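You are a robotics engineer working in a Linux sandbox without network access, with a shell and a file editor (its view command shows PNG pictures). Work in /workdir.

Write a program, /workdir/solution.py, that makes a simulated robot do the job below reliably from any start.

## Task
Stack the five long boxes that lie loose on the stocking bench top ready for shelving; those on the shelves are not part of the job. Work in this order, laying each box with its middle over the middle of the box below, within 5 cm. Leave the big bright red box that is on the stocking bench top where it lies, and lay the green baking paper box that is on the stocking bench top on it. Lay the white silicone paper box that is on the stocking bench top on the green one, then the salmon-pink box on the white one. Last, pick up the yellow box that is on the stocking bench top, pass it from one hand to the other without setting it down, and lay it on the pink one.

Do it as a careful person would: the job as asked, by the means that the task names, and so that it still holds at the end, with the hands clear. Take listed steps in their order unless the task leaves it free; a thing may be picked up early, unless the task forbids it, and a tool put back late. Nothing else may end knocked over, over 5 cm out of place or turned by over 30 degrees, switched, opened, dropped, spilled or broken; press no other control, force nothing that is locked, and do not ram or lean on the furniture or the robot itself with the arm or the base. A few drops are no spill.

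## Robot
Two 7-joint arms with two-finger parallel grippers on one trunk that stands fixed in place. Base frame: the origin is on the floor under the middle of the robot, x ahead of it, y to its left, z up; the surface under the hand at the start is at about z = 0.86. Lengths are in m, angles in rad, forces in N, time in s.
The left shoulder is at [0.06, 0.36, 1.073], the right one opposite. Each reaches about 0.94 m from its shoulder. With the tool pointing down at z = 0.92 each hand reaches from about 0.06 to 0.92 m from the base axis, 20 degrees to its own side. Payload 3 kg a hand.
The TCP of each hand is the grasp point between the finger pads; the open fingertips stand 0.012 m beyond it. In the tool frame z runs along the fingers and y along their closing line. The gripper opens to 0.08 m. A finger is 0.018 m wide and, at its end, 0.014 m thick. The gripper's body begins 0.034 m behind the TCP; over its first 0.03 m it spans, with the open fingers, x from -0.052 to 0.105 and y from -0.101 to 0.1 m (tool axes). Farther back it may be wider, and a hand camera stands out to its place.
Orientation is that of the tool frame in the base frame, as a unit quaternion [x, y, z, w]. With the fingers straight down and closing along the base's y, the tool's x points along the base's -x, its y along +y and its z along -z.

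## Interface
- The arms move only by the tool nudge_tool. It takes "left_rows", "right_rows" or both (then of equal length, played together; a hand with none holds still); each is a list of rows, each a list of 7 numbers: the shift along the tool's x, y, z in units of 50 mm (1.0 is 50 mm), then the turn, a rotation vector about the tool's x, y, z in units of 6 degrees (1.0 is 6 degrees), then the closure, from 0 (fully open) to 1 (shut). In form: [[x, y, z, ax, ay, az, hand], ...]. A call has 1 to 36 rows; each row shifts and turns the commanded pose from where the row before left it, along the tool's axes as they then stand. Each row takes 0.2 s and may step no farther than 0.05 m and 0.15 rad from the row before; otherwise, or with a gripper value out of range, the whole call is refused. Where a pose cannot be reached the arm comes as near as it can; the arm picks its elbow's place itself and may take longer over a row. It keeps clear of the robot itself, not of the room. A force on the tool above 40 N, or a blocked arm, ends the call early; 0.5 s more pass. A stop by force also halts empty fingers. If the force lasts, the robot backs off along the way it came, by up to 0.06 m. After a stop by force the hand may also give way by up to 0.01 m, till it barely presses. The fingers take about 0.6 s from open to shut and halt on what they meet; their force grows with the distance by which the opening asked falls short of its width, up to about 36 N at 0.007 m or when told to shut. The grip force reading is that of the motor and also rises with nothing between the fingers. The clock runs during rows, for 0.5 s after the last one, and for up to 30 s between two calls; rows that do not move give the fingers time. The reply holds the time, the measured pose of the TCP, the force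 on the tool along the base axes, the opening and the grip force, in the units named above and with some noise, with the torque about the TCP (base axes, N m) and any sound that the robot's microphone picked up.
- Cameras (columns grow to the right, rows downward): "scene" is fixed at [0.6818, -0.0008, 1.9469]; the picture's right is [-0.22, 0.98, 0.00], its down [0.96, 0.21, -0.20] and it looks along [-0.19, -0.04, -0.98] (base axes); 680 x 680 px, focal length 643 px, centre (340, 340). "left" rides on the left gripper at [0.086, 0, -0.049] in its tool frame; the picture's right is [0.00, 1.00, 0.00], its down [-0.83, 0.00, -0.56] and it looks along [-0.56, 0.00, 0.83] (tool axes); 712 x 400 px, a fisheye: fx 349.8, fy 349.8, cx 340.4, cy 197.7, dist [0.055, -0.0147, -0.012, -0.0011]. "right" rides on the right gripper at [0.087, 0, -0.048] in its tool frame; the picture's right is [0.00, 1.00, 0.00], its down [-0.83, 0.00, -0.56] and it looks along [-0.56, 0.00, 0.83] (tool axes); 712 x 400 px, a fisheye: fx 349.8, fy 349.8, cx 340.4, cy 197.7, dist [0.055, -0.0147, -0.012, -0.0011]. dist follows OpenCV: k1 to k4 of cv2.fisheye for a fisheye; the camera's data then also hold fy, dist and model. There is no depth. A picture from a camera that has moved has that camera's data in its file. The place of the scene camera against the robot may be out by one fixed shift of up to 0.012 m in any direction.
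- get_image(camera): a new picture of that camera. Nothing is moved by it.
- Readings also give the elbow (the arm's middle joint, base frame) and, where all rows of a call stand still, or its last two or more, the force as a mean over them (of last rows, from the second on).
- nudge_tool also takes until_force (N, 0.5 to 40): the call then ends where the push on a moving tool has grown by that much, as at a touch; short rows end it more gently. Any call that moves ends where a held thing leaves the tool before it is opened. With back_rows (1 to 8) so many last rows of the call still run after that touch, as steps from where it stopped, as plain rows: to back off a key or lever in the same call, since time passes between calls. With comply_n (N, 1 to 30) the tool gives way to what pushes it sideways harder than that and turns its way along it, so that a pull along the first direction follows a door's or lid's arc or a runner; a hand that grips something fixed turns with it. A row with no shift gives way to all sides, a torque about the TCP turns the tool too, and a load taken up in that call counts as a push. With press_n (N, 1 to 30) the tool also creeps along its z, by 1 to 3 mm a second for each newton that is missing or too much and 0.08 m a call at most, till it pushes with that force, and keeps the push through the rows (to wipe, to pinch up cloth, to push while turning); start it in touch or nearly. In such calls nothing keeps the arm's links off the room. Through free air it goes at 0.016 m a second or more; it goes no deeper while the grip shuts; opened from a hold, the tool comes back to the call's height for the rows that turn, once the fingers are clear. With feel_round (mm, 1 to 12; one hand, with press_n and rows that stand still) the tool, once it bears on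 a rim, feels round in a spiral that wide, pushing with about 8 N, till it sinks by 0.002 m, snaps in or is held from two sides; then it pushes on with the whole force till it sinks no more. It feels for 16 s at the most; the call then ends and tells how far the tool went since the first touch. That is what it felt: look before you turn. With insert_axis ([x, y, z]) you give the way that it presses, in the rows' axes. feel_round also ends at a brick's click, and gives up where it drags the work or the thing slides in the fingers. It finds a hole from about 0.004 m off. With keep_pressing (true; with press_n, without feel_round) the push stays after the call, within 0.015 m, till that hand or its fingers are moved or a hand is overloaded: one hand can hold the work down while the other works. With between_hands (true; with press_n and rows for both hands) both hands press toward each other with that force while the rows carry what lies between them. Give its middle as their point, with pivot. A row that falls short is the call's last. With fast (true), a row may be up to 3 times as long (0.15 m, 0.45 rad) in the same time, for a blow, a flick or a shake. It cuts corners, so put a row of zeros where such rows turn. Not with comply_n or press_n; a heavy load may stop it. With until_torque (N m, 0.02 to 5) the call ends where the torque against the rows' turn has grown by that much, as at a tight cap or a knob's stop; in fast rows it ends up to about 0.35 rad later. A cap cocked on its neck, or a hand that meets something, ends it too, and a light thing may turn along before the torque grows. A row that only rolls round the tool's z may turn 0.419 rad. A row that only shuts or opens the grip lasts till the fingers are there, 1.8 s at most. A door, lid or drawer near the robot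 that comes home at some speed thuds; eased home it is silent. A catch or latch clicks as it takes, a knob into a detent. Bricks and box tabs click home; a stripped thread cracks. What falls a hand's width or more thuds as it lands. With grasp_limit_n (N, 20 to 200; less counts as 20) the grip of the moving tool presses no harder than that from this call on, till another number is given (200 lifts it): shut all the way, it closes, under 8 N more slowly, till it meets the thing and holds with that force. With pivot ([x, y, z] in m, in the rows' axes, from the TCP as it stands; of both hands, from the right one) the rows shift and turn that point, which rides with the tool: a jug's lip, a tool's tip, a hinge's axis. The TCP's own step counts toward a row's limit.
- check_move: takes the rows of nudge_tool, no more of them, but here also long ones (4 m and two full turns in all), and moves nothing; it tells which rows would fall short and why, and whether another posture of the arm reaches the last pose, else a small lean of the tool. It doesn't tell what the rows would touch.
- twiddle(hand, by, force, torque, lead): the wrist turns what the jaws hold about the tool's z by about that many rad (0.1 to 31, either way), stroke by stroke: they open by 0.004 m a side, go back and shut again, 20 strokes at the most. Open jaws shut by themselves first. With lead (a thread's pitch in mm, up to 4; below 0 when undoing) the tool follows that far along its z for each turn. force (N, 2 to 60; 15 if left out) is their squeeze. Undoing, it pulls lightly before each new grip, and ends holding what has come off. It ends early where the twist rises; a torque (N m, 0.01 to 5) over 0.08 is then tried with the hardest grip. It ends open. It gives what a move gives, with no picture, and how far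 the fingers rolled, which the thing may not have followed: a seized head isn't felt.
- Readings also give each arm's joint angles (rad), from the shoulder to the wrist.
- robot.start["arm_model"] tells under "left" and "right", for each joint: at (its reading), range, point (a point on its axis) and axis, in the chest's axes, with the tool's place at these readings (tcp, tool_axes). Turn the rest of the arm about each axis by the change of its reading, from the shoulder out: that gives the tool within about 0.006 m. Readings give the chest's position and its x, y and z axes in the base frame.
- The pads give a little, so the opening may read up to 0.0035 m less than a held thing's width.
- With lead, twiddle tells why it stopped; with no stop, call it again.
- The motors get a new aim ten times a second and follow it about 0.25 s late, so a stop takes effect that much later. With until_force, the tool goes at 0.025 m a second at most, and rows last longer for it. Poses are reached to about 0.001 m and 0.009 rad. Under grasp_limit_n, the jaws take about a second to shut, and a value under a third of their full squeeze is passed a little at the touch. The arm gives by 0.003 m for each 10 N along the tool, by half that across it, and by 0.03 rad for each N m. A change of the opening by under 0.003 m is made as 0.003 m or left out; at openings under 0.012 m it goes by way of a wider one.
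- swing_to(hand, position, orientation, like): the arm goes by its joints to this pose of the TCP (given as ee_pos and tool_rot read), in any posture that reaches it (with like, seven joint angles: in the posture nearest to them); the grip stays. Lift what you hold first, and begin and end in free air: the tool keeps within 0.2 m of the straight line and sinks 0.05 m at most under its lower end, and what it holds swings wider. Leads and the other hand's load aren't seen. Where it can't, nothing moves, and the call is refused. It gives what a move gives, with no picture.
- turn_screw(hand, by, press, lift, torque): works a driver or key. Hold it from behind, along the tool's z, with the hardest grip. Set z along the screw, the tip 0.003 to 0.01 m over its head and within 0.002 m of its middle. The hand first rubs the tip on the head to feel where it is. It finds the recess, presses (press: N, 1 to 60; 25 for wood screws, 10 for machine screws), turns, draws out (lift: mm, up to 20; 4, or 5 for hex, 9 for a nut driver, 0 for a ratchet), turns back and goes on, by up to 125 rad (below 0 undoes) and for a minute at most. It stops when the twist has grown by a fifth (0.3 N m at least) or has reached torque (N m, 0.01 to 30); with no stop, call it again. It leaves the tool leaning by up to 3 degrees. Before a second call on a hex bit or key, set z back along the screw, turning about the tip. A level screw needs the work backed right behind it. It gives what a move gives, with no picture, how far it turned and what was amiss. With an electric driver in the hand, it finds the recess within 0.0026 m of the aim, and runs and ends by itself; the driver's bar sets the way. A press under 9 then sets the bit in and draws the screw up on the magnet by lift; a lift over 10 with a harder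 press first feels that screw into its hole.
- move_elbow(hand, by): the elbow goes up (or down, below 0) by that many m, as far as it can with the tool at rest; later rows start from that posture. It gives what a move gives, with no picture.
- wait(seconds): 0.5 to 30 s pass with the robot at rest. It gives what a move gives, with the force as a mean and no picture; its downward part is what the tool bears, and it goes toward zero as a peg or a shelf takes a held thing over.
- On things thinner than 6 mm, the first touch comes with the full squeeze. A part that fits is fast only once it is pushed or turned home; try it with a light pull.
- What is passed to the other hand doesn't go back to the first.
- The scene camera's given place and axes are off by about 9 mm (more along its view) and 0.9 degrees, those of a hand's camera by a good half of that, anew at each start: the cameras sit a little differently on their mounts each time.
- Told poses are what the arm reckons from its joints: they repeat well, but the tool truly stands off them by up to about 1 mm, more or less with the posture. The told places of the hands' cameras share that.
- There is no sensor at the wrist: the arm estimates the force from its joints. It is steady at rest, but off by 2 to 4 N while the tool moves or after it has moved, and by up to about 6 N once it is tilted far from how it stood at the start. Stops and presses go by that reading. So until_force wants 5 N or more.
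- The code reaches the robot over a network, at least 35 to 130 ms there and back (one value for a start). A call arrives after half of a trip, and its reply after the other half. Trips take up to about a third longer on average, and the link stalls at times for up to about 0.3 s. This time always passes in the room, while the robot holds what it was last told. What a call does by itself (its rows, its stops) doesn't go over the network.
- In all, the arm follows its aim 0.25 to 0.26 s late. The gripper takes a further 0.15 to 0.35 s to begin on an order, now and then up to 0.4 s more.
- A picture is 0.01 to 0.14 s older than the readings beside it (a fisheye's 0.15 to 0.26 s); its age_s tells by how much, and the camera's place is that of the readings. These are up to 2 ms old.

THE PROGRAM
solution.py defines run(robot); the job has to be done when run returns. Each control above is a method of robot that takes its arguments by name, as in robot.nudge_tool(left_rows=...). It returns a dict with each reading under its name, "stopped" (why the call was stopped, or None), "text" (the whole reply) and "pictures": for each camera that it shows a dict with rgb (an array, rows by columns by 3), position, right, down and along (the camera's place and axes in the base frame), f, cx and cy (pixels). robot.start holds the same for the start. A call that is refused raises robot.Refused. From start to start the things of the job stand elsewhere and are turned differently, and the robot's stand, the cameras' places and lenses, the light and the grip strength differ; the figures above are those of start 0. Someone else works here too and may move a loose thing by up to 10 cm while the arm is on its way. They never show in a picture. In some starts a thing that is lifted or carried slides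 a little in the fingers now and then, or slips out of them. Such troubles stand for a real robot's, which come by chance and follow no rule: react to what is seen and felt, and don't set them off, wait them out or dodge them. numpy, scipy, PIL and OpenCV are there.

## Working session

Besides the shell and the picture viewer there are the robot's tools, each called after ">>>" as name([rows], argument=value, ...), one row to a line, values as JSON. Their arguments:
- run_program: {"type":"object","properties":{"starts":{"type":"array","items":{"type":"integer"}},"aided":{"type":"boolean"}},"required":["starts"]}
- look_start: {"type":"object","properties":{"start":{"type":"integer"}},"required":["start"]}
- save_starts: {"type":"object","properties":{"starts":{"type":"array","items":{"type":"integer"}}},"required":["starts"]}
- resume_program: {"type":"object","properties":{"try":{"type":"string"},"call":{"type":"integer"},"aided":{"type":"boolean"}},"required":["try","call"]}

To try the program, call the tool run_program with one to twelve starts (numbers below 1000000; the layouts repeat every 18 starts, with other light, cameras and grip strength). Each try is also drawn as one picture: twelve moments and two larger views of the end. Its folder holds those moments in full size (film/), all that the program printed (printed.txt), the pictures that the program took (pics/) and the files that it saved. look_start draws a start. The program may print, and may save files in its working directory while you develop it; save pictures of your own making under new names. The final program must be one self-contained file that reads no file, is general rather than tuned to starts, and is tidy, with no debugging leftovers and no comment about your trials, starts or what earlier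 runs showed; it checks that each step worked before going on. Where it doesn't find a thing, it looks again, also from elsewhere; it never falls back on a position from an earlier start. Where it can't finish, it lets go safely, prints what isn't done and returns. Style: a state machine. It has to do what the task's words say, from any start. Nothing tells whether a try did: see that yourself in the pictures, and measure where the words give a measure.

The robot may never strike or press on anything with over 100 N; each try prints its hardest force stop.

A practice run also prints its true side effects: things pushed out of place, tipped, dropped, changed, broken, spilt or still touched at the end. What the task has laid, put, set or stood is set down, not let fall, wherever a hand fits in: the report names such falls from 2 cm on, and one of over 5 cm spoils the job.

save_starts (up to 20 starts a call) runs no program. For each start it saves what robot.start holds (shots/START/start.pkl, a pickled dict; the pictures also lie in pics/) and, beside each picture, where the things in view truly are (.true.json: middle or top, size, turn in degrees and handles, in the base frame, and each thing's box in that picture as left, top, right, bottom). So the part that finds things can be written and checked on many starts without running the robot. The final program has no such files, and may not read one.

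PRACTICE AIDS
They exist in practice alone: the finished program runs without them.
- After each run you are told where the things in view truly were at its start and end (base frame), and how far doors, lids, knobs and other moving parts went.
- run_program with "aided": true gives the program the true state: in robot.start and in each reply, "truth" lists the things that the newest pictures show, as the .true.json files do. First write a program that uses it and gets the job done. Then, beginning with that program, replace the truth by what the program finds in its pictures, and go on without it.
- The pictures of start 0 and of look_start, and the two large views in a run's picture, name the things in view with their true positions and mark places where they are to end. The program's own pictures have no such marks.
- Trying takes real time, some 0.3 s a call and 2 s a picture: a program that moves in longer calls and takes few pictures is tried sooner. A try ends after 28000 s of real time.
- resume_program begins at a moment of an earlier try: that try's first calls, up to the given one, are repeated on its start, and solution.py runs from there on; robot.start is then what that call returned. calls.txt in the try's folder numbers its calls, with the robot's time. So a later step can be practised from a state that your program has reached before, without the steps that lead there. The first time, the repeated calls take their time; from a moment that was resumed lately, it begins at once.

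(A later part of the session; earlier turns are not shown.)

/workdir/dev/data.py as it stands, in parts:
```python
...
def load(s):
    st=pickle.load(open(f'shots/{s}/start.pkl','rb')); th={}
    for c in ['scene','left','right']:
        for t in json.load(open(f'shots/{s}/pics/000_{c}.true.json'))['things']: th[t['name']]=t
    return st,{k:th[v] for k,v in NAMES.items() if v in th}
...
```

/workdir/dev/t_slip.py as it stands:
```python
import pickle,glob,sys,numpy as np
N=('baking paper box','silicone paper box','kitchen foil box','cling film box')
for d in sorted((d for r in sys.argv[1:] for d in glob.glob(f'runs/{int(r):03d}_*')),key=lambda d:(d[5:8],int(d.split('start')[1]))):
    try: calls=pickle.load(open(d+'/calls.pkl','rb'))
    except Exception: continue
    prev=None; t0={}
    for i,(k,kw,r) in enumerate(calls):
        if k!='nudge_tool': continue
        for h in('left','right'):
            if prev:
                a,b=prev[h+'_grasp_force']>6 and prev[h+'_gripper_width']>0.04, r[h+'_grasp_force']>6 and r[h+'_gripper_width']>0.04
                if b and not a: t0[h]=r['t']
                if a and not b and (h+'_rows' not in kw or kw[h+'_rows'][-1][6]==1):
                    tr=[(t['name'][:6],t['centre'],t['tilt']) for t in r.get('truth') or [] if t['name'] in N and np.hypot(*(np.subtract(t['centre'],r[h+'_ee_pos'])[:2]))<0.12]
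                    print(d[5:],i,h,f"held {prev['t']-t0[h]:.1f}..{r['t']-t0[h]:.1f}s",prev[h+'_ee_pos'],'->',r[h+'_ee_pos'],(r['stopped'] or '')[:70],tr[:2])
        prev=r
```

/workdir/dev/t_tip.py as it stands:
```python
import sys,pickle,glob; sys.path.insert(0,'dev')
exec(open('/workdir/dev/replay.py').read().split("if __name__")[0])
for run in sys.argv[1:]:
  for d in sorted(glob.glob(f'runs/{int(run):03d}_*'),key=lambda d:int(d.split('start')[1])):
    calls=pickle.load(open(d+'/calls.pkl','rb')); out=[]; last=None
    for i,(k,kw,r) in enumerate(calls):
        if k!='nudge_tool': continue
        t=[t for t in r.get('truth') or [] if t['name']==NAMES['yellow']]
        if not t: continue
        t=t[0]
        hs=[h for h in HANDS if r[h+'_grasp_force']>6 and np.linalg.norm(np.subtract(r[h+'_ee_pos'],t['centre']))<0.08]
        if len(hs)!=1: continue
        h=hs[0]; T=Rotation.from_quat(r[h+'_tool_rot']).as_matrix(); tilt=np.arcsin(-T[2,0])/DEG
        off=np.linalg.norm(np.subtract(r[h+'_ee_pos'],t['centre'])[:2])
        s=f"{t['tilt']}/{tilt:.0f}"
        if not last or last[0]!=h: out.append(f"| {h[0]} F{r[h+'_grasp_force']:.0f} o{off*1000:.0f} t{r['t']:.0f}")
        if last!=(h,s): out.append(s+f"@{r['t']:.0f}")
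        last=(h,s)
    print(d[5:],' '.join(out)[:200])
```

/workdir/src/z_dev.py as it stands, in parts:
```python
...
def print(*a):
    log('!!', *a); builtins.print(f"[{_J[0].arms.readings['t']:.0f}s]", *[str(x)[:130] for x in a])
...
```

>>> run_program(starts=[42,27,28,29,30,31,32,33,34,35,36,37], aided=true)

```text
start 42: the program ran to its end; ended at 169 s after 105 calls; force stops 0; side effects: none; picture: runs/027_start42/film.png
truly, at the start (base frame, m): baking paper box middle [0.437, -0.3, 0.889], turned 86.0 degrees; zip bag box middle [0.643, -0.29, 0.891], turned -90.0 degrees; silicone paper box middle [0.81, -0.329, 0.885], turned -105.0 degrees; kitchen foil box middle [0.755, 0.08, 0.888], turned -90.0 degrees; cling film box middle [0.531, 0.171, 0.885], turned -73.0 degrees
truly, at the end (base frame, m): baking paper box middle [0.643, -0.29, 0.95], turned 90.0 degrees; zip bag box middle [0.643, -0.29, 0.891], turned -90.0 degrees; silicone paper box middle [0.644, -0.29, 1.004], turned -90.0 degrees; kitchen foil box middle [0.642, -0.288, 1.056], turned -90.0 degrees; cling film box middle [0.643, -0.286, 1.109], turned -90.0 degrees; sponge middle [0.52, 0.55, 0.876]; ink pad middle [0.52, 0.4, 0.868], turned -90.0 degrees
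truly, parts that move: right cupboard door turns from 0 (shut) to 105 (open) degrees: 0 at the start, 0 to 0 on the way, 0 at the end; right carton flap turns from 0 (shut) to 150 (open) degrees: 112 at the start, 112 to 112 on the way, 112 at the end; front carton flap turns from 0 (shut) to 150 (open) degrees: 128 at the start, 128 to 128 on the way, 128 at the end; left carton flap turns from 0 (shut) to 150 (open) degrees: 108 at the start, 108 to 108 on the way, 108 at the end; clear key slides from 0 (shut) to 4 (open) mm: -0 at the start, -0 to -0 on the way, -0 at the end; station power switch turns from -12 (shut) to 12 (open) degrees: 12 at the start, 12 to 12 on the way, 12 at the end; top bench drawer slides from 0 (shut) to 400 (open) mm: 0 at the start, 0 to 0 on the way, 0 at the end; print key slides from 0 (shut) to 4 (open) mm: -0 at the start, -0 to -0 on the way, -0 at the end
[169s] The five boxes are stacked.

start 27: the program ran to its end; ended at 444 s after 253 calls; force stops 0; side effects: none; picture: runs/027_start27/film.png
truly, at the start (base frame, m): baking paper box middle [0.434, -0.414, 0.889], turned 84.0 degrees; zip bag box middle [0.551, -0.31, 0.891], turned -94.0 degrees; silicone paper box middle [0.736, -0.342, 0.885], turned -92.0 degrees; kitchen foil box middle [0.755, 0.08, 0.888], turned -90.0 degrees; cling film box middle [0.504, 0.144, 0.885], turned -82.0 degrees; front carton flap middle [0.894, 0.055, 1.007], turned to 128.0 degrees (shut 0.0, open 150.0)
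truly, at the end (base frame, m): baking paper box middle [0.553, -0.308, 0.95], turned 86.0 degrees; zip bag box middle [0.553, -0.31, 0.891], turned -94.0 degrees; silicone paper box middle [0.552, -0.308, 1.004], turned -94.0 degrees; kitchen foil box middle [0.551, -0.308, 1.057], turned -94.0 degrees; cling film box middle [0.553, -0.306, 1.109], turned -94.0 degrees; sponge middle [0.52, 0.55, 0.876]; ink pad middle [0.52, 0.4, 0.868], turned -90.0 degrees
truly, parts that move: front carton flap turns from 0 (shut) to 150 (open) degrees: 128 at the start, 128 to 128 on the way, 128 at the end; right cupboard door turns from 0 (shut) to 105 (open) degrees: 0 at the start, 0 to 0 on the way, 0 at the end; right carton flap turns from 0 (shut) to 150 (open) degrees: 112 at the start, 112 to 112 on the way, 112 at the end; left carton flap turns from 0 (shut) to 150 (open) degrees: 108 at the start, 108 to 108 on the way, 108 at the end; back carton flap turns from 0 (shut) to 150 (open) degrees: 102 at the start, 102 to 102 on the way, 102 at the end; clear key slides from 0 (shut) to 4 (open) mm: -0 at the start, -0 to -0 on the way, -0 at the end; top bench drawer slides from 0 (shut) to 400 (open) mm: 0 at the start, 0 to 0 on the way, 0 at the end; middle bench drawer slides from 0 (shut) to 400 (open) mm: 0 at the start, 0 to 0 on the way, 0 at the end
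[106s] Setback in lay: the pink box did not come to rest where it should
[374s] Setback in verify: the yellow box does not lie where it was laid
[444s] The five boxes are stacked.

start 28: the program ran to its end; ended at 186 s after 106 calls; force stops 0; side effects: none; picture: runs/027_start28/film.png
truly, at the start (base frame, m): baking paper box middle [0.469, -0.142, 0.889], turned -102.0 degrees; zip bag box middle [0.603, -0.129, 0.891], turned -91.0 degrees; silicone paper box middle [0.782, -0.199, 0.885], turned 77.0 degrees; kitchen foil box middle [0.755, 0.23, 0.888], turned -90.0 degrees; cling film box middle [0.518, 0.291, 0.885], turned 45.0 degrees; front carton flap middle [0.894, 0.205, 1.007], turned to 128.0 degrees (shut 0.0, open 150.0); delivery note middle [0.71, 0.42, 0.86], turned -94.0 degrees
truly, at the end (base frame, m): baking paper box middle [0.602, -0.128, 0.95], turned -92.0 degrees; zip bag box middle [0.603, -0.129, 0.891], turned -91.0 degrees; silicone paper box middle [0.6, -0.129, 1.004], turned 88.0 degrees; kitchen foil box middle [0.598, -0.129, 1.057], turned -91.0 degrees; cling film box middle [0.599, -0.126, 1.109], turned 88.0 degrees; ink pad middle [0.52, 0.55, 0.868], turned -90.0 degrees; sponge middle [0.52, 0.7, 0.876]
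truly, parts that move: front carton flap turns from 0 (shut) to 150 (open) degrees: 128 at the start, 128 to 128 on the way, 128 at the end; right cupboard door turns from 0 (shut) to 105 (open) degrees: 0 at the start, 0 to 0 on the way, 0 at the end; right carton flap turns from 0 (shut) to 150 (open) degrees: 112 at the start, 112 to 112 on the way, 112 at the end; left carton flap turns from 0 (shut) to 150 (open) degrees: 108 at the start, 108 to 108 on the way, 108 at the end; clear key slides from 0 (shut) to 4 (open) mm: -0 at the start, -0 to -0 on the way, -0 at the end; print key slides from 0 (shut) to 4 (open) mm: -0 at the start, -0 to -0 on the way, -0 at the end; station power switch turns from -12 (shut) to 12 (open) degrees: 12 at the start, 12 to 12 on the way, 12 at the end
[186s] The five boxes are stacked.

start 29: the program ran to its end; ended at 283 s after 166 calls; force stops 0; side effects: none; picture: runs/027_start29/film.png
truly, at the start (base frame, m): baking paper box middle [0.364, -0.094, 0.889], turned 102.0 degrees; zip bag box middle [0.543, -0.09, 0.891], turned -90.0 degrees; silicone paper box middle [0.697, -0.067, 0.885], turned -95.0 degrees; kitchen foil box middle [0.655, 0.28, 0.888], turned -90.0 degrees; cling film box middle [0.464, 0.343, 0.885], turned -72.0 degrees; front carton flap middle [0.794, 0.255, 1.007], turned to 128.0 degrees (shut 0.0, open 150.0); handle bag roll middle [0.879, 0.257, 0.935], turned -90.0 degrees; left carton flap middle [0.905, 0.426, 1.011], turned to 108.0 degrees (shut 0.0, open 150.0); right carton flap middle [0.905, 0.081, 1.01], turned to 112.0 degrees (shut 0.0, open 150.0); handle bag roll middle [0.852, 0.257, 0.89], turned -90.0 degrees; rubber stamp middle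 [0.73, 0.465, 0.899], turned -82.0 degrees; delivery note middle [0.61, 0.47, 0.86], turned -94.0 degrees; handle bag roll middle [0.931, 0.255, 0.935], turned -90.0 degrees; display tray middle [0.915, -0.15, 0.88], turned -89.0 degrees; small bag roll middle [0.91, -0.385, 0.886], turned 1.0 degrees; open carton middle [0.905, 0.255, 0.916], turned -90.0 degrees
truly, at the end (base frame, m): baking paper box middle [0.542, -0.09, 0.951], turned 90.0 degrees; zip bag box middle [0.543, -0.09, 0.891], turned -90.0 degrees; silicone paper box middle [0.542, -0.09, 1.004], turned -90.0 degrees; kitchen foil box middle [0.541, -0.094, 1.057], turned -90.0 degrees; cling film box middle [0.54, -0.097, 1.109], turned -91.0 degrees; ink pad middle [0.42, 0.6, 0.868], turned -90.0 degrees; delivery note middle [0.596, 0.469, 0.86], turned -95.0 degrees
truly, parts that move: front carton flap turns from 0 (shut) to 150 (open) degrees: 128 at the start, 128 to 128.1 on the way, 128.1 at the end; left carton flap turns from 0 (shut) to 150 (open) degrees: 108 at the start, 108 to 108 on the way, 108 at the end; right carton flap turns from 0 (shut) to 150 (open) degrees: 112 at the start, 112 to 112 on the way, 112 at the end; back carton flap turns from 0 (shut) to 150 (open) degrees: 102 at the start, 102 to 102 on the way, 102 at the end; clear key slides from 0 (shut) to 4 (open) mm: -0 at the start, -0 to -0 on the way, -0 at the end; station power switch turns from -12 (shut) to 12 (open) degrees: 12 at the start, 12 to 12 on the way, 12 at the end; print key slides from 0 (shut) to 4 (open) mm: -0 at the start, -0 to -0 on the way, -0 at the end; kitchen scale tare button slides from 0 (shut) to 2 (open) mm: -0 at the start, -0 to -0 on the way, -0 at the end
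[93s] Setback in aim: the left hand did not get there: stopped in row 4 (left hand): the held thing left the tool; the commanded pose is
[116s] Setback in aim: the left hand did not get there: stopped in row 4 (left hand): the held thing left the tool; the commanded pose is
[208s] Setback in aim: the left hand did not get there: stopped in row 28 (left hand): the held thing left the tool; the commanded pose i
[238s] Setback in grasp: the yellow box sat badly in the fingers
[283s] The five boxes are stacked.

start 30: the program ran to its end; ended at 173 s after 105 calls; force stops 0; side effects: none; picture: runs/027_start30/film.png
truly, at the start (base frame, m): baking paper box middle [0.407, -0.368, 0.889], turned 73.0 degrees; zip bag box middle [0.543, -0.29, 0.891], turned -90.0 degrees; silicone paper box middle [0.726, -0.367, 0.885], turned -85.0 degrees; kitchen foil box middle [0.655, 0.08, 0.888], turned -90.0 degrees; cling film box middle [0.434, 0.182, 0.885], turned 48.0 degrees; front carton flap middle [0.794, 0.055, 1.007], turned to 128.0 degrees (shut 0.0, open 150.0); delivery note middle [0.61, 0.27, 0.86], turned -94.0 degrees
truly, at the end (base frame, m): baking paper box middle [0.544, -0.29, 0.95], turned 90.0 degrees; zip bag box middle [0.543, -0.29, 0.891], turned -90.0 degrees; silicone paper box middle [0.544, -0.289, 1.004], turned -90.0 degrees; kitchen foil box middle [0.544, -0.289, 1.056], turned -90.0 degrees; cling film box middle [0.546, -0.289, 1.109], turned 90.0 degrees; sponge middle [0.42, 0.55, 0.876]; ink pad middle [0.42, 0.4, 0.868], turned -90.0 degrees; kitchen scale middle [0.655, 0.605, 0.869], turned 0.0 degrees
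truly, parts that move: front carton flap turns from 0 (shut) to 150 (open) degrees: 128 at the start, 128 to 128 on the way, 128 at the end; right carton flap turns from 0 (shut) to 150 (open) degrees: 112 at the start, 112 to 112 on the way, 112 at the end; left carton flap turns from 0 (shut) to 150 (open) degrees: 108 at the start, 108 to 108 on the way, 108 at the end; clear key slides from 0 (shut) to 4 (open) mm: -0 at the start, -0 to -0 on the way, -0 at the end; print key slides from 0 (shut) to 4 (open) mm: -0 at the start, -0 to -0 on the way, -0 at the end; kitchen scale tare button slides from 0 (shut) to 2 (open) mm: -0 at the start, -0 to -0 on the way, -0 at the end; station power switch turns from -12 (shut) to 12 (open) degrees: 12 at the start, 12 to 12 on the way, 12 at the end
[173s] The five boxes are stacked.

start 31: the program ran to its end; ended at 279 s after 155 calls; force stops 2, the hardest at 40 N; side effects: none; picture: runs/027_start31/film.png
truly, at the start (base frame, m): baking paper box middle [0.51, -0.288, 0.889], turned -71.0 degrees; zip bag box middle [0.643, -0.14, 0.891], turned -90.0 degrees; silicone paper box middle [0.802, -0.197, 0.885], turned -117.0 degrees; kitchen foil box middle [0.755, 0.23, 0.888], turned -90.0 degrees; cling film box middle [0.59, 0.307, 0.885], turned -77.0 degrees; front carton flap middle [0.894, 0.205, 1.007], turned to 128.0 degrees (shut 0.0, open 150.0); right carton flap middle [1.005, 0.031, 1.01], turned to 112.0 degrees (shut 0.0, open 150.0); handle bag roll middle [0.979, 0.207, 0.935], turned -90.0 degrees; handle bag roll middle [0.952, 0.207, 0.89], turned -90.0 degrees; delivery note middle [0.71, 0.42, 0.86], turned -94.0 degrees; rubber stamp middle [0.83, 0.415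, 0.899], turned -82.0 degrees
truly, at the end (base frame, m): baking paper box middle [0.644, -0.139, 0.951], turned -90.0 degrees; zip bag box middle [0.643, -0.14, 0.891], turned -90.0 degrees; silicone paper box middle [0.645, -0.139, 1.004], turned -90.0 degrees; kitchen foil box middle [0.645, -0.135, 1.057], turned -90.0 degrees; cling film box middle [0.645, -0.135, 1.109], turned -90.0 degrees; ink pad middle [0.52, 0.55, 0.868], turned -90.0 degrees; sponge middle [0.52, 0.7, 0.876]
truly, parts that move: front carton flap turns from 0 (shut) to 150 (open) degrees: 128 at the start, 128 to 128 on the way, 128 at the end; right carton flap turns from 0 (shut) to 150 (open) degrees: 112 at the start, 112 to 112 on the way, 112 at the end; right cupboard door turns from 0 (shut) to 105 (open) degrees: 0 at the start, 0 to 0 on the way, 0 at the end; left carton flap turns from 0 (shut) to 150 (open) degrees: 108 at the start, 108 to 108 on the way, 108 at the end; clear key slides from 0 (shut) to 4 (open) mm: -0 at the start, -0 to -0 on the way, -0 at the end; print key slides from 0 (shut) to 4 (open) mm: -0 at the start, -0 to -0 on the way, -0 at the end; station power switch turns from -12 (shut) to 12 (open) degrees: 12 at the start, 12 to 12 on the way, 12 at the end
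[160s] Setback in aim: the right hand did not get there: stopped in row 19 (right hand): the held thing left the tool; the commanded pose
[191s] Setback in lay: the right hand did not get there: stopped in row 10 (right hand): the held thing left the tool; the commanded pose
[212s] Setback in pull: the yellow box would not be drawn aside: stopped in row 3 (right hand): the force on the tool passed its limit at
[279s] The five boxes are stacked.

start 32: the program ran to its end; ended at 328 s after 191 calls; force stops 0; side effects: none; picture: runs/027_start32/film.png
truly, at the start (base frame, m): baking paper box middle [0.536, -0.255, 0.889], turned -89.0 degrees; zip bag box middle [0.702, -0.31, 0.891], turned 82.0 degrees; silicone paper box middle [0.862, -0.361, 0.885], turned -84.0 degrees; kitchen foil box middle [0.805, 0.13, 0.888], turned -90.0 degrees; cling film box middle [0.685, 0.194, 0.885], turned 88.0 degrees
truly, at the end (base frame, m): baking paper box middle [0.706, -0.309, 0.951], turned -98.0 degrees; zip bag box middle [0.702, -0.31, 0.891], turned 82.0 degrees; silicone paper box middle [0.704, -0.31, 1.004], turned -98.0 degrees; kitchen foil box middle [0.707, -0.309, 1.057], turned -99.0 degrees; cling film box middle [0.708, -0.306, 1.109], turned 81.0 degrees; sponge middle [0.57, 0.6, 0.876]; ink pad middle [0.57, 0.45, 0.868], turned -90.0 degrees
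truly, parts that move: right cupboard door turns from 0 (shut) to 105 (open) degrees: 0 at the start, 0 to 0 on the way, 0 at the end; right carton flap turns from 0 (shut) to 150 (open) degrees: 112 at the start, 112 to 112 on the way, 112 at the end; front carton flap turns from 0 (shut) to 150 (open) degrees: 128 at the start, 128 to 128 on the way, 128 at the end; left carton flap turns from 0 (shut) to 150 (open) degrees: 108 at the start, 108 to 108 on the way, 108 at the end; clear key slides from 0 (shut) to 4 (open) mm: -0 at the start, -0 to -0 on the way, -0 at the end; back carton flap turns from 0 (shut) to 150 (open) degrees: 102 at the start, 102 to 102 on the way, 102 at the end; top bench drawer slides from 0 (shut) to 400 (open) mm: 0 at the start, 0 to 0 on the way, 0 at the end; station power switch turns from -12 (shut) to 12 (open) degrees: 12 at the start, 12 to 12 on the way, 12 at the end
[170s] Setback in pass: the left hand did not get there: stopped in row 8 (left hand): the held thing left the tool; the commanded pose i
[220s] Setback in aim: the right hand did not get there: stopped in row 15 (right hand): the held thing left the tool; the commanded pose
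[245s] Setback in aim: the right hand did not get there: stopped in row 15 (right hand): the held thing left the tool; the commanded pose
[287s] Setback in aim: the right hand did not get there: stopped in row 8 (right hand): the held thing left the tool; the commanded pose 
[328s] The five boxes are stacked.

start 33: the program ran to its end; ended at 200 s after 122 calls; force stops 0; side effects: none; picture: runs/027_start33/film.png
truly, at the start (base frame, m): baking paper box middle [0.491, -0.325, 0.889], turned 86.0 degrees; zip bag box middle [0.658, -0.383, 0.891], turned -86.0 degrees; silicone paper box middle [0.749, -0.221, 0.885], turned 93.0 degrees; kitchen foil box middle [0.705, 0.13, 0.888], turned -90.0 degrees; cling film box middle [0.451, 0.153, 0.885], turned -99.0 degrees; front carton flap middle [0.844, 0.105, 1.007], turned to 128.0 degrees (shut 0.0, open 150.0); delivery note middle [0.66, 0.32, 0.86], turned -94.0 degrees; rubber stamp middle [0.78, 0.315, 0.899], turned -82.0 degrees; handle bag roll middle [0.902, 0.107, 0.89], turned -90.0 degrees; handle bag roll middle [0.929, 0.107, 0.935], turned -90.0 degrees; right carton flap middle [0.955, -0.069, 1.01], turned to 112.0 degrees (shut 0.0, open 150.0)
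truly, at the end (base frame, m): baking paper box middle [0.659, -0.383, 0.951], turned 94.0 degrees; zip bag box middle [0.658, -0.383, 0.891], turned -86.0 degrees; silicone paper box middle [0.658, -0.384, 1.004], turned 94.0 degrees; kitchen foil box middle [0.658, -0.382, 1.057], turned -86.0 degrees; cling film box middle [0.657, -0.381, 1.109], turned -87.0 degrees; sponge middle [0.47, 0.6, 0.876]; ink pad middle [0.47, 0.45, 0.868], turned -90.0 degrees
truly, parts that move: front carton flap turns from 0 (shut) to 150 (open) degrees: 128 at the start, 128 to 128.1 on the way, 128.1 at the end; right carton flap turns from 0 (shut) to 150 (open) degrees: 112 at the start, 112 to 112 on the way, 112 at the end; back carton flap turns from 0 (shut) to 150 (open) degrees: 102 at the start, 102 to 102 on the way, 102 at the end; left carton flap turns from 0 (shut) to 150 (open) degrees: 108 at the start, 108 to 108 on the way, 108 at the end; top bench drawer slides from 0 (shut) to 400 (open) mm: 0 at the start, 0 to 0 on the way, 0 at the end; clear key slides from 0 (shut) to 4 (open) mm: -0 at the start, -0 to -0 on the way, -0 at the end
[200s] The five boxes are stacked.

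start 34: the program ran to its end; ended at 171 s after 105 calls; force stops 0; side effects: none; picture: runs/027_start34/film.png
truly, at the start (base frame, m): baking paper box middle [0.41, -0.116, 0.889], turned -90.0 degrees; zip bag box middle [0.524, -0.139, 0.891], turned 99.0 degrees; silicone paper box middle [0.694, -0.262, 0.885], turned 74.0 degrees; kitchen foil box middle [0.655, 0.23, 0.888], turned -90.0 degrees; cling film box middle [0.445, 0.262, 0.885], turned -63.0 degrees; front carton flap middle [0.794, 0.205, 1.007], turned to 128.0 degrees (shut 0.0, open 150.0); small bag roll middle [0.91, -0.435, 0.886], turned 1.0 degrees; delivery note middle [0.61, 0.42, 0.86], turned -94.0 degrees; display tray middle [0.915, -0.2, 0.88], turned -89.0 degrees; right carton flap middle [0.905, 0.031, 1.01], turned to 112.0 degrees (shut 0.0, open 150.0); handle bag roll middle [0.879, 0.207, 0.935], turned -90.0 degrees; handle bag roll middle [0.852, 0.207, 0.89], turned -90.0 degrees; rubber stamp middle [0.73, 0.415, 0.899], turned -82.0 degrees; small bag roll middle [0.91, -0.525, 0.886], turned -2.0 degrees
truly, at the end (base frame, m): baking paper box middle [0.525, -0.139, 0.951], turned -81.0 degrees; zip bag box middle [0.524, -0.139, 0.891], turned 99.0 degrees; silicone paper box middle [0.523, -0.14, 1.004], turned 99.0 degrees; kitchen foil box middle [0.522, -0.14, 1.057], turned -81.0 degrees; cling film box middle [0.521, -0.138, 1.109], turned -81.0 degrees; ink pad middle [0.42, 0.55, 0.868], turned -90.0 degrees; sponge middle [0.42, 0.7, 0.876]; delivery note middle [0.614, 0.42, 0.86], turned -94.0 degrees
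truly, parts that move: front carton flap turns from 0 (shut) to 150 (open) degrees: 128 at the start, 128 to 128 on the way, 128 at the end; right carton flap turns from 0 (shut) to 150 (open) degrees: 112 at the start, 112 to 112 on the way, 112 at the end; left carton flap turns from 0 (shut) to 150 (open) degrees: 108 at the start, 108 to 108 on the way, 108 at the end; clear key slides from 0 (shut) to 4 (open) mm: -0 at the start, -0 to -0 on the way, -0 at the end; print key slides from 0 (shut) to 4 (open) mm: -0 at the start, -0 to -0 on the way, -0 at the end; station power switch turns from -12 (shut) to 12 (open) degrees: 12 at the start, 12 to 12 on the way, 12 at the end
[170s] The five boxes are stacked.

start 35: the program ran to its end; ended at 174 s after 105 calls; force stops 0; side effects: none; picture: runs/027_start35/film.png
truly, at the start (base frame, m): baking paper box middle [0.392, -0.181, 0.889], turned 79.0 degrees; zip bag box middle [0.587, -0.253, 0.891], turned 105.0 degrees; silicone paper box middle [0.74, -0.195, 0.885], turned -78.0 degrees; kitchen foil box middle [0.655, 0.23, 0.888], turned -90.0 degrees; cling film box middle [0.469, 0.269, 0.885], turned -79.0 degrees; front carton flap middle [0.794, 0.205, 1.007], turned to 128.0 degrees (shut 0.0, open 150.0); handle bag roll middle [0.879, 0.207, 0.935], turned -90.0 degrees; right carton flap middle [0.905, 0.031, 1.01], turned to 112.0 degrees (shut 0.0, open 150.0); left carton flap middle [0.905, 0.376, 1.011], turned to 108.0 degrees (shut 0.0, open 150.0); handle bag roll middle [0.852, 0.207, 0.89], turned -90.0 degrees; handle bag roll middle [0.931, 0.205, 0.935], turned -90.0 degrees; back carton flap middle [1.0, 0.205, 1.016], turned to 102.0 degrees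 (shut 0.0, open 150.0); open carton middle [0.905, 0.205, 0.916], turned -90.0 degrees; rubber stamp middle [0.73, 0.415, 0.899], turned -82.0 degrees; delivery note middle [0.61, 0.42, 0.86], turned -94.0 degrees
truly, at the end (base frame, m): baking paper box middle [0.587, -0.252, 0.951], turned 105.0 degrees; zip bag box middle [0.587, -0.253, 0.891], turned 105.0 degrees; silicone paper box middle [0.585, -0.253, 1.004], turned -75.0 degrees; kitchen foil box middle [0.585, -0.251, 1.057], turned -75.0 degrees; cling film box middle [0.582, -0.248, 1.109], turned -75.0 degrees; ink pad middle [0.42, 0.55, 0.868], turned -90.0 degrees; sponge middle [0.42, 0.7, 0.876]; delivery note middle [0.614, 0.42, 0.86], turned -94.0 degrees
truly, parts that move: front carton flap turns from 0 (shut) to 150 (open) degrees: 128 at the start, 128 to 128 on the way, 128 at the end; right carton flap turns from 0 (shut) to 150 (open) degrees: 112 at the start, 112 to 112 on the way, 112 at the end; left carton flap turns from 0 (shut) to 150 (open) degrees: 108 at the start, 108 to 108 on the way, 108 at the end; back carton flap turns from 0 (shut) to 150 (open) degrees: 102 at the start, 102 to 102 on the way, 102 at the end; clear key slides from 0 (shut) to 4 (open) mm: -0 at the start, -0 to -0 on the way, -0 at the end; station power switch turns from -12 (shut) to 12 (open) degrees: 12 at the start, 12 to 12 on the way, 12 at the end; print key slides from 0 (shut) to 4 (open) mm: -0 at the start, -0 to -0 on the way, -0 at the end
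[173s] The five boxes are stacked.

start 36: the program ran to its end; ended at 340 s after 213 calls; force stops 0; side effects: none; picture: runs/027_start36/film.png
truly, at the start (base frame, m): baking paper box middle [0.465, -0.147, 0.889], turned -93.0 degrees; zip bag box middle [0.67, -0.251, 0.891], turned 78.0 degrees; silicone paper box middle [0.832, -0.12, 0.885], turned -97.0 degrees; kitchen foil box middle [0.755, 0.23, 0.888], turned -90.0 degrees; cling film box middle [0.525, 0.251, 0.885], turned 77.0 degrees; front carton flap middle [0.894, 0.205, 1.007], turned to 128.0 degrees (shut 0.0, open 150.0); delivery note middle [0.71, 0.42, 0.86], turned -94.0 degrees; rubber stamp middle [0.83, 0.415, 0.899], turned -82.0 degrees; handle bag roll middle [0.952, 0.207, 0.89], turned -90.0 degrees; handle bag roll middle [0.979, 0.207, 0.935], turned -90.0 degrees; right carton flap middle [1.005, 0.031, 1.01], turned to 112.0 degrees (shut 0.0, open 150.0); ink pad middle [0.52, 0.55, 0.868], turned -90.0 degrees
truly, at the end (base frame, m): baking paper box middle [0.672, -0.25, 0.951], turned -101.0 degrees; zip bag box middle [0.67, -0.251, 0.891], turned 78.0 degrees; silicone paper box middle [0.672, -0.25, 1.004], turned -102.0 degrees; kitchen foil box middle [0.673, -0.25, 1.057], turned -101.0 degrees; cling film box middle [0.673, -0.247, 1.109], turned 79.0 degrees; ink pad middle [0.52, 0.55, 0.868], turned -90.0 degrees; sponge middle [0.52, 0.7, 0.876]
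truly, parts that move: front carton flap turns from 0 (shut) to 150 (open) degrees: 128 at the start, 128 to 128.1 on the way, 128.1 at the end; right carton flap turns from 0 (shut) to 150 (open) degrees: 112 at the start, 112 to 112 on the way, 112 at the end; right cupboard door turns from 0 (shut) to 105 (open) degrees: 0 at the start, 0 to 0 on the way, 0 at the end; left carton flap turns from 0 (shut) to 150 (open) degrees: 108 at the start, 108 to 108 on the way, 108 at the end; clear key slides from 0 (shut) to 4 (open) mm: -0 at the start, -0 to -0 on the way, -0 at the end; back carton flap turns from 0 (shut) to 150 (open) degrees: 102 at the start, 102 to 102 on the way, 102 at the end; station power switch turns from -12 (shut) to 12 (open) degrees: 12 at the start, 12 to 12 on the way, 12 at the end; print key slides from 0 (shut) to 4 (open) mm: -0 at the start, -0 to -0 on the way, -0 at the end
[340s] The five boxes are stacked.

start 37: the program ran to its end; ended at 274 s after 160 calls; force stops 0; side effects: none; picture: runs/027_start37/film.png
truly, at the start (base frame, m): baking paper box middle [0.413, -0.263, 0.889], turned -94.0 degrees; zip bag box middle [0.566, -0.36, 0.891], turned 94.0 degrees; silicone paper box middle [0.709, -0.268, 0.885], turned -87.0 degrees; kitchen foil box middle [0.705, 0.18, 0.888], turned -90.0 degrees; cling film box middle [0.467, 0.108, 0.885], turned 7.0 degrees
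truly, at the end (base frame, m): baking paper box middle [0.568, -0.359, 0.951], turned -86.0 degrees; zip bag box middle [0.566, -0.36, 0.891], turned 94.0 degrees; silicone paper box middle [0.568, -0.359, 1.004], turned -86.0 degrees; kitchen foil box middle [0.568, -0.36, 1.057], turned -86.0 degrees; cling film box middle [0.565, -0.349, 1.109], turned 94.0 degrees; sponge middle [0.47, 0.65, 0.876]; ink pad middle [0.47, 0.5, 0.868], turned -90.0 degrees
truly, parts that move: right carton flap turns from 0 (shut) to 150 (open) degrees: 112 at the start, 112 to 112 on the way, 112 at the end; front carton flap turns from 0 (shut) to 150 (open) degrees: 128 at the start, 128 to 128 on the way, 128 at the end; left carton flap turns from 0 (shut) to 150 (open) degrees: 108 at the start, 108 to 108 on the way, 108 at the end; clear key slides from 0 (shut) to 4 (open) mm: -0 at the start, -0 to -0 on the way, -0 at the end; back carton flap turns from 0 (shut) to 150 (open) degrees: 102 at the start, 102 to 102 on the way, 102 at the end
[204s] Setback in aim: the right hand did not get there: stopped in row 8 (right hand): the held thing left the tool; the commanded pose 
[229s] Setback in aim: the right hand did not get there: stopped in row 6 (right hand): the held thing left the tool; the commanded pose 
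[274s] The five boxes are stacked.
```

```bash
cd /workdir; python3 dev/sum.py 27 27 29 31 32 36 37| grep -v '^ *$' | grep -v 'Setback in aim' | cut -c1-200; python3 dev/t_slip.py 27 | sed 's/stopped in.*comm[a-z]* *//' | cut -c1-230; python3 dev/t_tip.py 27 | cut -c1-170
```

```text
027_start27 gR[0,.019,.08,0,0] wR pR[.038,.023,.08,0,5] 
      MOVED white call 60 t 99.6 [0.55, -0.308, 1.005] -94.0 -> [0.486, -0.302, 0.948] -92.0 tilt 84 L [0.3702, 0.5799, 1.2004] R [0.5473, -0.3448, 1.1015]
      MOVED white call 61 t None [0.486, -0.302, 0.948] -92.0 -> [0.468, -0.309, 0.887] -99.0 tilt 94 L None R None
      MOVED white call 62 t 102.4 [0.468, -0.309, 0.887] -99.0 -> [0.464, -0.308, 0.885] -98.0 tilt 90 L [0.3701, 0.58, 1.2004] R [0.5473, -0.3443, 1.0765]
      !! Setback in lay: the pink box did not come to rest where it should
      gR> wL>[0,.015,.062,0,-5.0] gR wR[0,.019,.08,0,0] pR[0,.015,.08,0,0] yL[.047,.018,.08,14.0,0] 
      MOVED yellow call 215 t 370.1 [0.523, -0.239, 1.109] -94.0 -> [0.514, -0.238, 1.106] -94.0 tilt 21 L [0.3713, 0.5817, 1.1994] R [0.52, -0.2799, 1.1094]
      MOVED yellow call 216 t 371.9 [0.514, -0.238, 1.106] -94.0 -> [0.455, -0.237, 0.885] -91.0 tilt 180 L [0.3713, 0.5817, 1.1994] R [0.5201, -0.2801, 1.1592]
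      !! Setback in verify: the yellow box does not lie where it was laid
      yL~c3.7_press-1,0,15_by_[0.___0.16_0.__] 
      MOVED yellow call 225 t 397.1 [0.455, -0.237, 0.885] -91.0 -> [0.46, -0.097, 0.885] -91.0 tilt 180 L [0.4641, -0.0784, 0.9233] R [0.3704, -0.5801, 1.2007]
      yR[-.02,.023,.08,0,0]
      err survey:3/2/1/0.5 sight:4/2/1/0.8 grasp:3/1/1/0.5 aim:3/1/10/1.9 verify:2/2/1/0.4 pass_over:1/0/6/0.4
027_start29 gR wL pL 
      stop call 58 stopped in row 4 (left hand): the held thing left the tool; the commanded pose is now the  at [0.6476, 0.2736, 1.0073] F [-0.1, 0.1, -1.5]
      pL 
      stop call 72 stopped in row 4 (left hand): the held thing left the tool; the commanded pose is now the  at [0.637, 0.2706, 1.0165] F [-1.1, -0.1, -2.0]
      pL yR[.047,.018,.08,14.0,0] 
      stop call 121 stopped in row 28 (left hand): the held thing left the tool; the commanded pose is now the at [0.3846, -0.0437, 1.0882] F [0.4, 0.3, 0.6]
      yL 
      !! Setback in grasp: the yellow box sat badly in the fingers
      yL
      err survey:3/2/1/0.5 sight:3/1/1/0.4 grasp:2/1/1/0.5 aim:2/1/2/0.5 verify:3/1/1/0.5 pass_over:3/0/5/0
027_start31 gR[0,.015,.08,0,0] wR pL[.02,.023,.08,0,0] yL[.047,.018,.08,14.0,0] 
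      stop call 92 stopped in row 19 (right hand): the held thing left the tool; the commanded pose is now th at [0.4866, -0.1724, 1.0776] F [0.7, 1.6, 0.1]
      yR 
      stop call 109 stopped in row 10 (right hand): the held thing left the tool; the commanded pose is now th at [0.5874, -0.1344, 1.1511] F [-0.6, 1.8, 1.1]
      yR~c2.0_press-1,0,15_by_[-0.06_-0.____0.__] 
      stop call 117 stopped in row 8 (right hand): the force on the tool passed its limit at 40 N (the reading at [0.5589, -0.1338, 0.9243] F [0.0, 0.0, -0.5]
      stop call 118 stopped in row 3 (right hand): the force on the tool passed its limit at 40 N (the reading at [0.5582, -0.1339, 0.9242] F [0.3, 0.4, 0.6]
      !! Setback in pull: the yellow box would not be drawn aside: stopped in row 3 (right hand): the force on the tool passed its limit at 40 N (the readings are from after th
      yR~c2.2_press-1,0,15_by_[-0.06_-0.____0.__] 
      MOVED yellow call 127 t 235.2 [0.554, -0.135, 0.885] -89.0 -> [0.5, -0.135, 0.885] -89.0 tilt 0 L [0.3717, 0.5817, 1.2003] R [0.5046, -0.1343, 0.9238]
      yR
      err survey:3/2/1/0.5 sight:3/1/1/0.5 grasp:3/0/1/0.3 aim:2/1/0/0.4 verify:3/2/1/0.1 pass_over:3/0/4/0.1
027_start32 gR wR[0,.023,.08,0,5] pL> pR yL[.047,.018,.08,14.0,0] 
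      stop call 100 stopped in row 8 (left hand): the held thing left the tool; the commanded pose is now the  at [0.6214, 0.1649, 0.9599] F [-1.2, -1.6, -0.1]
      yL[.047,.018,.08,14.0,0] 
      stop call 127 stopped in row 15 (right hand): the held thing left the tool; the commanded pose is now th at [0.5569, -0.2589, 1.0986] F [1.0, 0.5, 0.5]
      yR 
      stop call 141 stopped in row 15 (right hand): the held thing left the tool; the commanded pose is now th at [0.5495, -0.2846, 1.1519] F [0.1, 1.1, -0.2]
      yR~c1.2_press1,0,0_by_[-0.03__0.03__0.__] 
      MOVED yellow call 150 t 264.7 [0.581, -0.29, 0.885] 76.0 -> [0.554, -0.265, 0.885] 76.0 tilt 0 L [0.3703, 0.5807, 1.1983] R [0.563, -0.266, 0.9217]
      yR 
      stop call 164 stopped in row 8 (right hand): the held thing left the tool; the commanded pose is now the at [0.551, -0.2792, 1.0795] F [-0.2, 0.4, -0.4]
      yR
      err survey:6/4/1/0.6 sight:3/3/1/0.5 grasp:3/2/25/0.5 aim:2/1/24/0.9 verify:4/3/1/0.5 pass_over:3/0/3/1.2
027_start36 wR>[.038,.015,.08,0,0] gR wR pL> pR yL[.047,.018,.08,14.0,0]
      err survey:19/4/1/0.8 sight:1/2/1/0.5 grasp:1/1/3/0.5 verify:3/2/1/0.5 aim:3/1/9/0.6 pass_over:3/0/5/0.3
027_start37 gR wR pL> (relook) pR yL[.047,.018,.08,14.0,0] (relook) 
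      stop call 119 stopped in row 8 (right hand): the held thing left the tool; the commanded pose is now the at [0.4502, -0.1051, 1.0138] F [1.0, -0.8, 0.4]
      yR 
      stop call 133 stopped in row 6 (right hand): the held thing left the tool; the commanded pose is now the at [0.4403, -0.1157, 1.009] F [0.9, 0.5, -0.2]
      yR
      err survey:16/4/1/0.6 sight:3/2/1/0.6 grasp:2/1/3/0.5 aim:1/1/1/0.2 verify:16/2/1/0.2 pass_over:0/1/3/0.1
027_start29 58 left held 1.8..4.5s [0.654, 0.2785, 0.9211] -> [0.6476, 0.2736, 1.0073] [('kitche', [0.644, 0.279, 0.888], 0)]
027_start29 72 left held 1.7..4.5s [0.6441, 0.2783, 0.9216] -> [0.637, 0.2706, 1.0165] [('kitche', [0.657, 0.281, 0.888], 0)]
027_start29 121 left held 9.6..16.0s [0.4977, 0.4, 0.9552] -> [0.3846, -0.0437, 1.0882] [('cling ', [0.391, -0.042, 0.885], 0)]
027_start31 92 right held 7.3..11.9s [0.5306, 0.2407, 0.9583] -> [0.4866, -0.1724, 1.0776] [('cling ', [0.489, -0.123, 0.885], 0)]
027_start31 109 right held 6.0..9.8s [0.4855, -0.1357, 1.1517] -> [0.5874, -0.1344, 1.1511] [('baking', [0.644, -0.139, 0.951], 0), ('silico', [0.645, -0.139, 1.004], 0)]
027_start32 100 left held 1.8..4.2s [0.6891, 0.2407, 0.92] -> [0.6214, 0.1649, 0.9599] [('cling ', [0.634, 0.134, 0.885], 0)]
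027_start32 127 right held 7.7..11.3s [0.6226, 0.0762, 0.9581] -> [0.5569, -0.2589, 1.0986] [('cling ', [0.575, -0.171, 0.885], 0)]
027_start32 141 right held 1.8..6.4s [0.5755, -0.1696, 0.917] -> [0.5495, -0.2846, 1.1519] [('cling ', [0.581, -0.29, 0.885], 0)]
027_start32 164 right held 1.8..5.0s [0.5547, -0.2649, 0.9139] -> [0.551, -0.2792, 1.0795] [('cling ', [0.558, -0.265, 0.885], 0)]
027_start37 119 right held 7.7..9.9s [0.4696, 0.0397, 0.957] -> [0.4502, -0.1051, 1.0138] [('cling ', [0.453, -0.037, 0.885], 0)]
027_start37 133 right held 1.8..4.7s [0.4511, -0.0376, 0.9156] -> [0.4403, -0.1157, 1.009] [('cling ', [0.448, -0.086, 0.885], 0)]
027_start27 | l F20 o48 t313 0/14@313 | r F18 o41 t333 0/13@333 1/12@347 0/12@355 180/-0@419
027_start28 | r F16 o46 t134 0/14@134 1/14@139 0/14@143 | l F17 o43 t152 0/13@152 1/12@168 0/13@176
027_start29 | r F18 o46 t175 0/14@175 1/14@188 | l F20 o41 t192 0/14@192 0/0@229 0/-0@258 0/-1@264
027_start30 | l F17 o48 t122 0/14@122 1/14@127 | r F19 o40 t143 1/13@143 0/13@164
027_start31 | l F18 o48 t128 0/14@128 | r F18 o40 t148 0/14@148 0/0@181 0/-0@183 0/0@187 0/-0@254 0/-1@260 0/-0@264 0/-1@270
027_start32 | l F17 o47 t166 0/14@166 1/14@168 0/14@190 | r F18 o43 t209 1/14@209 0/0@238
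027_start33 | l F17 o48 t152 0/14@152 | r F18 o40 t171 0/13@171 1/12@184 0/12@192
027_start34 | l F20 o50 t121 0/14@121 | r F20 o39 t140 0/14@140 1/13@154 0/13@162
027_start35 | l F16 o48 t125 0/14@125 | r F17 o39 t144 0/14@144 1/14@157 0/14@165
027_start36 | l F17 o49 t184 0/14@184 | r F18 o39 t204 0/13@204 1/12@215 0/13@223 0/12@225 0/13@241 0/12@243 0/13@277 0/12@279
027_start37 | l F22 o44 t174 0/14@174 | r F22 o45 t194 1/13@194 0/0@225 0/-0@249
027_start42 | l F18 o44 t120 0/14@120 | r F17 o43 t139 0/14@139 1/13@152 0/13@161
```

```bash
cd /workdir; sed -n '14,30p' runs/027_start27/log.txt | cut -c1-260; echo ...; grep -n -B8 -A4 'MOVED yellow call 215' runs/027_start27/log.txt | cut -c1-260; cat > /tmp/a.py <<'E'
import pickle
calls=pickle.load(open('runs/027_start27/calls.pkl','rb'))
for i in [*range(53,63),*range(206,217)]:
    k,kw,r=calls[i]
    print(i,k,kw.get('camera') or len(kw.get('right_rows',[])),r.get('t'),r.get('right_ee_pos'),(r.get('stopped') or '')[:20],[(t['name'][:4],t['centre'],t['yaw'],t['tilt']) for t in r.get('truth') or [] if t['name'] in (('silicone paper box','kitchen foil box') if i<100 else ('kitchen foil box','cling film box'))])
E
python3 /tmp/a.py
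```

```text
lay       t73 call45 cpu1.1 w(0.550,-0.308,1.005,-94,0.0)e[-0,0,0,-0.2,t0]
verify    t74 call47 cpu0.1 w(0.550,-0.307,1.005,-94,0.0)e[-1,-0,0,0.0,t0]
plan      t74 call47 cpu0.1 pink right stack c3.1 grip[1.0, 0.038, 0.023, 0.08, 0.0, 5.0] goal [ 0.55  -0.307  1.058] -94 meet None
sight     t78 call49 cpu0.5 p(0.755,0.082,0.887,-90,0.0)e[-2,-0,-1,-0.0,t0]
grasp     t88 call56 cpu1.0 held p(0.756,0.081,0.918,-90,5.0)e[-1,1,-0,-0.2,t0] F19.1 q[0.496, 1.007, 0.075, 0.909, -0.119, 1.154, -0.988]
aim       t95 call59 cpu1.3 held p(0.709,-0.318,1.098,-94,0.1)e[-3,-1,10,1.9,t15] F18.8 q[0.077, 0.288, -0.08, 1.609, 0.019, 1.246, -1.506]
   MOVED white call 60 t 99.6 [0.55, -0.308, 1.005] -94.0 -> [0.486, -0.302, 0.948] -92.0 tilt 84 L [0.3702, 0.5799, 1.2004] R [0.5473, -0.3448, 1.1015]
   MOVED white call 61 t None [0.486, -0.302, 0.948] -92.0 -> [0.468, -0.309, 0.887] -99.0 tilt 94 L None R None
   MOVED white call 62 t 102.4 [0.468, -0.309, 0.887] -99.0 -> [0.464, -0.308, 0.885] -98.0 tilt 90 L [0.3701, 0.58, 1.2004] R [0.5473, -0.3443, 1.0765]
!! Setback in lay: the pink box did not come to rest where it should
recover   t106 call63 cpu0.3 held p(0.550,-0.306,1.037,-94,0.1)e[-2,-0,6,-0.1,t8] F17.4 q[0.087, -0.143, -0.054, 2.318, -0.009, 0.965, -1.459]
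   stop call 67 stopped in row 9 (right hand): the force on the tool changed by as much as was asked; the  at [0.7407, -0.339, 0.8917] F [0.6, 0.2, 0.2]
lay       t118 call69 cpu0.9 p(0.740,-0.300,0.887,-90,0.0)e[-2,-1,0,-0.0,t0]
verify    t120 call71 cpu0.1 p(0.741,-0.300,0.887,-90,0.0)e[-2,-0,0,-0.2,t0]
plan      t120 call71 cpu0.0 p(0.741,-0.300,0.887,-90,0.0)e[-2,-0,0,-0.2,t0]
survey    t124 call73 cpu1.3 r(0.551,-0.309,0.891,86,0.0)e[1,0,0,-0.1,t0] g(0.550,-0.308,0.951,86,0.0)e[1,2,0,-0.2,t0] y(0.503,0.146,0.885,-82,0.0)e[-2,-1,0,0.4,t0] p(0.741,-0.301,0.887,-90,0.0)e[-1,-0,0,-0.2,t0] w(0.464,-0.308,0.885,82,0.0)e[0,0,0,-0.1,t90] c
plan      t124 call73 cpu2.4 green right aside c0.9 grip[-1.0, 0.0, 0.023, 0.08, 0.0, 0.0] goal [ 0.68  -0.6    0.889] 15 meet None
...
64-sight     t303 call176 cpu0.2 y(0.506,0.145,0.885,-82,0.0)e[-1,2,0,0.2,t0]
65-grasp     t315 call184 cpu0.1 held y(0.505,0.145,0.916,-82,0.3)e[-1,0,1,0.1,t0] F19.5 q[0.677, -0.014, -0.337, 2.55, 0.436, 0.531, -1.461]
66-pass_over t340 call197 cpu0.2 held y(0.531,0.159,0.950,-90,1.1)e[1,0,-6,-0.4,t0] F17.8 q[0.344, 0.463, 0.463, 1.848, -0.054, 0.714, -0.777]
67-aim       t347 call200 cpu0.2 held y(0.711,-0.319,1.149,-94,0.2)e[-0,1,-6,-0.1,t1] F17.7 q[-0.236, 0.279, 0.208, 1.499, 0.154, 1.361, -1.567]
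68-   stop call 204 stopped in row 10 (right hand): the force on the tool changed by as much as was asked; the at [0.5483, -0.3487, 1.1098] F [-2.0, -1.3, -2.1]
69-lay       t357 call206 cpu0.2 held y(0.551,-0.307,1.150,-94,0.1)e[0,0,-7,-0.7,t0] F17.3 q[-0.241, -0.234, 0.173, 2.108, 0.262, 1.276, -1.658]
70-aim       t360 call209 cpu0.3 held y(0.683,-0.256,1.150,-94,0.2)e[3,-0,-6,-0.2,t0] F17.4 q[-0.164, 0.18, 0.232, 1.639, 0.171, 1.302, -1.478]
71-   stop call 213 stopped in row 12 (right hand): the force on the tool changed by as much as was asked; the at [0.5203, -0.2799, 1.1092] F [-1.2, -1.5, -1.4]
72:   MOVED yellow call 215 t 370.1 [0.523, -0.239, 1.109] -94.0 -> [0.514, -0.238, 1.106] -94.0 tilt 21 L [0.3713, 0.5817, 1.1994] R [0.52, -0.2799, 1.1094]
73-   MOVED yellow call 216 t 371.9 [0.514, -0.238, 1.106] -94.0 -> [0.455, -0.237, 0.885] -91.0 tilt 180 L [0.3713, 0.5817, 1.1994] R [0.5201, -0.2801, 1.1592]
74-lay       t372 call216 cpu0.2 y(0.523,-0.243,1.110,-94,0.0)e[1,68,225,-3.1,t180]
75-!! Setback in verify: the yellow box does not lie where it was laid
76-recover   t374 call218 cpu0.0 y(0.523,-0.243,1.110,-94,0.0)e[1,68,225,-3.1,t180]
53 nudge_tool 2 86.6 [0.7554, 0.0432, 0.8912]  [('sili', [0.55, -0.308, 1.005], -94.0, 0), ('kitc', [0.755, 0.08, 0.888], -90.0, 0)]
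54 nudge_tool 6 88.4 [0.7555, 0.0426, 0.9209]  [('sili', [0.55, -0.308, 1.005], -94.0, 0), ('kitc', [0.756, 0.08, 0.917], -90.0, 0)]
55 get_image scene None None  [('sili', [0.55, -0.308, 1.005], -94.0, 0), ('kitc', [0.755, 0.08, 0.918], -90.0, 0)]
56 get_image right None None  [('sili', [0.55, -0.308, 1.005], -94.0, 0), ('kitc', [0.755, 0.08, 0.918], -90.0, 0)]
57 nudge_tool 24 95.1 [0.7067, -0.3558, 1.1014]  [('sili', [0.55, -0.308, 1.005], -94.0, 0), ('kitc', [0.71, -0.321, 1.088], -96.0, 15)]
58 get_image scene None None  [('sili', [0.55, -0.308, 1.005], -94.0, 0), ('kitc', [0.71, -0.321, 1.088], -96.0, 15)]
59 get_image right None None  [('sili', [0.55, -0.308, 1.005], -94.0, 0), ('kitc', [0.71, -0.321, 1.088], -96.0, 15)]
60 nudge_tool 13 99.6 [0.5473, -0.3448, 1.1015]  [('sili', [0.486, -0.302, 0.948], -92.0, 84), ('kitc', [0.551, -0.309, 1.088], -96.0, 15)]
61 get_image right None None  [('sili', [0.468, -0.309, 0.887], -99.0, 94), ('kitc', [0.551, -0.309, 1.088], -96.0, 15)]
62 nudge_tool 6 102.4 [0.5473, -0.3443, 1.0765]  [('sili', [0.464, -0.308, 0.885], -98.0, 90), ('kitc', [0.551, -0.309, 1.063], -96.0, 15)]
206 nudge_tool 7 357.2 [0.5486, -0.3475, 1.1575]  [('kitc', [0.551, -0.308, 1.057], -94.0, 0), ('clin', [0.551, -0.307, 1.157], -93.0, 0)]
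207 nudge_tool 12 360.2 [0.6799, -0.294, 1.1567]  [('kitc', [0.551, -0.308, 1.057], -94.0, 0), ('clin', [0.683, -0.253, 1.156], -94.0, 0)]
208 get_image scene None None  [('kitc', [0.551, -0.308, 1.057], -94.0, 0), ('clin', [0.683, -0.253, 1.156], -94.0, 0)]
209 get_image right None None  [('kitc', [0.551, -0.308, 1.057], -94.0, 0), ('clin', [0.683, -0.253, 1.156], -94.0, 0)]
210 nudge_tool 12 363.6 [0.5201, -0.2798, 1.1567]  [('kitc', [0.551, -0.308, 1.057], -94.0, 0), ('clin', [0.523, -0.239, 1.156], -94.0, 0)]
211 get_image right None None  [('kitc', [0.551, -0.308, 1.057], -94.0, 0), ('clin', [0.523, -0.239, 1.156], -94.0, 0)]
212 nudge_tool 6 365.5 [0.5206, -0.2799, 1.1318]  [('kitc', [0.551, -0.308, 1.057], -94.0, 0), ('clin', [0.523, -0.239, 1.131], -94.0, 0)]
213 nudge_tool 16 368.5 [0.5203, -0.2799, 1.1092] stopped in row 12 (r [('kitc', [0.551, -0.308, 1.057], -94.0, 0), ('clin', [0.523, -0.239, 1.109], -94.0, 0)]
214 get_image scene None None  [('kitc', [0.551, -0.308, 1.057], -94.0, 0), ('clin', [0.523, -0.239, 1.109], -94.0, 0)]
215 nudge_tool 2 370.1 [0.52, -0.2799, 1.1094]  [('kitc', [0.551, -0.308, 1.057], -94.0, 0), ('clin', [0.514, -0.238, 1.106], -94.0, 21)]
216 nudge_tool 6 371.9 [0.5201, -0.2801, 1.1592]  [('kitc', [0.551, -0.308, 1.057], -94.0, 0), ('clin', [0.455, -0.237, 0.885], -91.0, 180)]
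```

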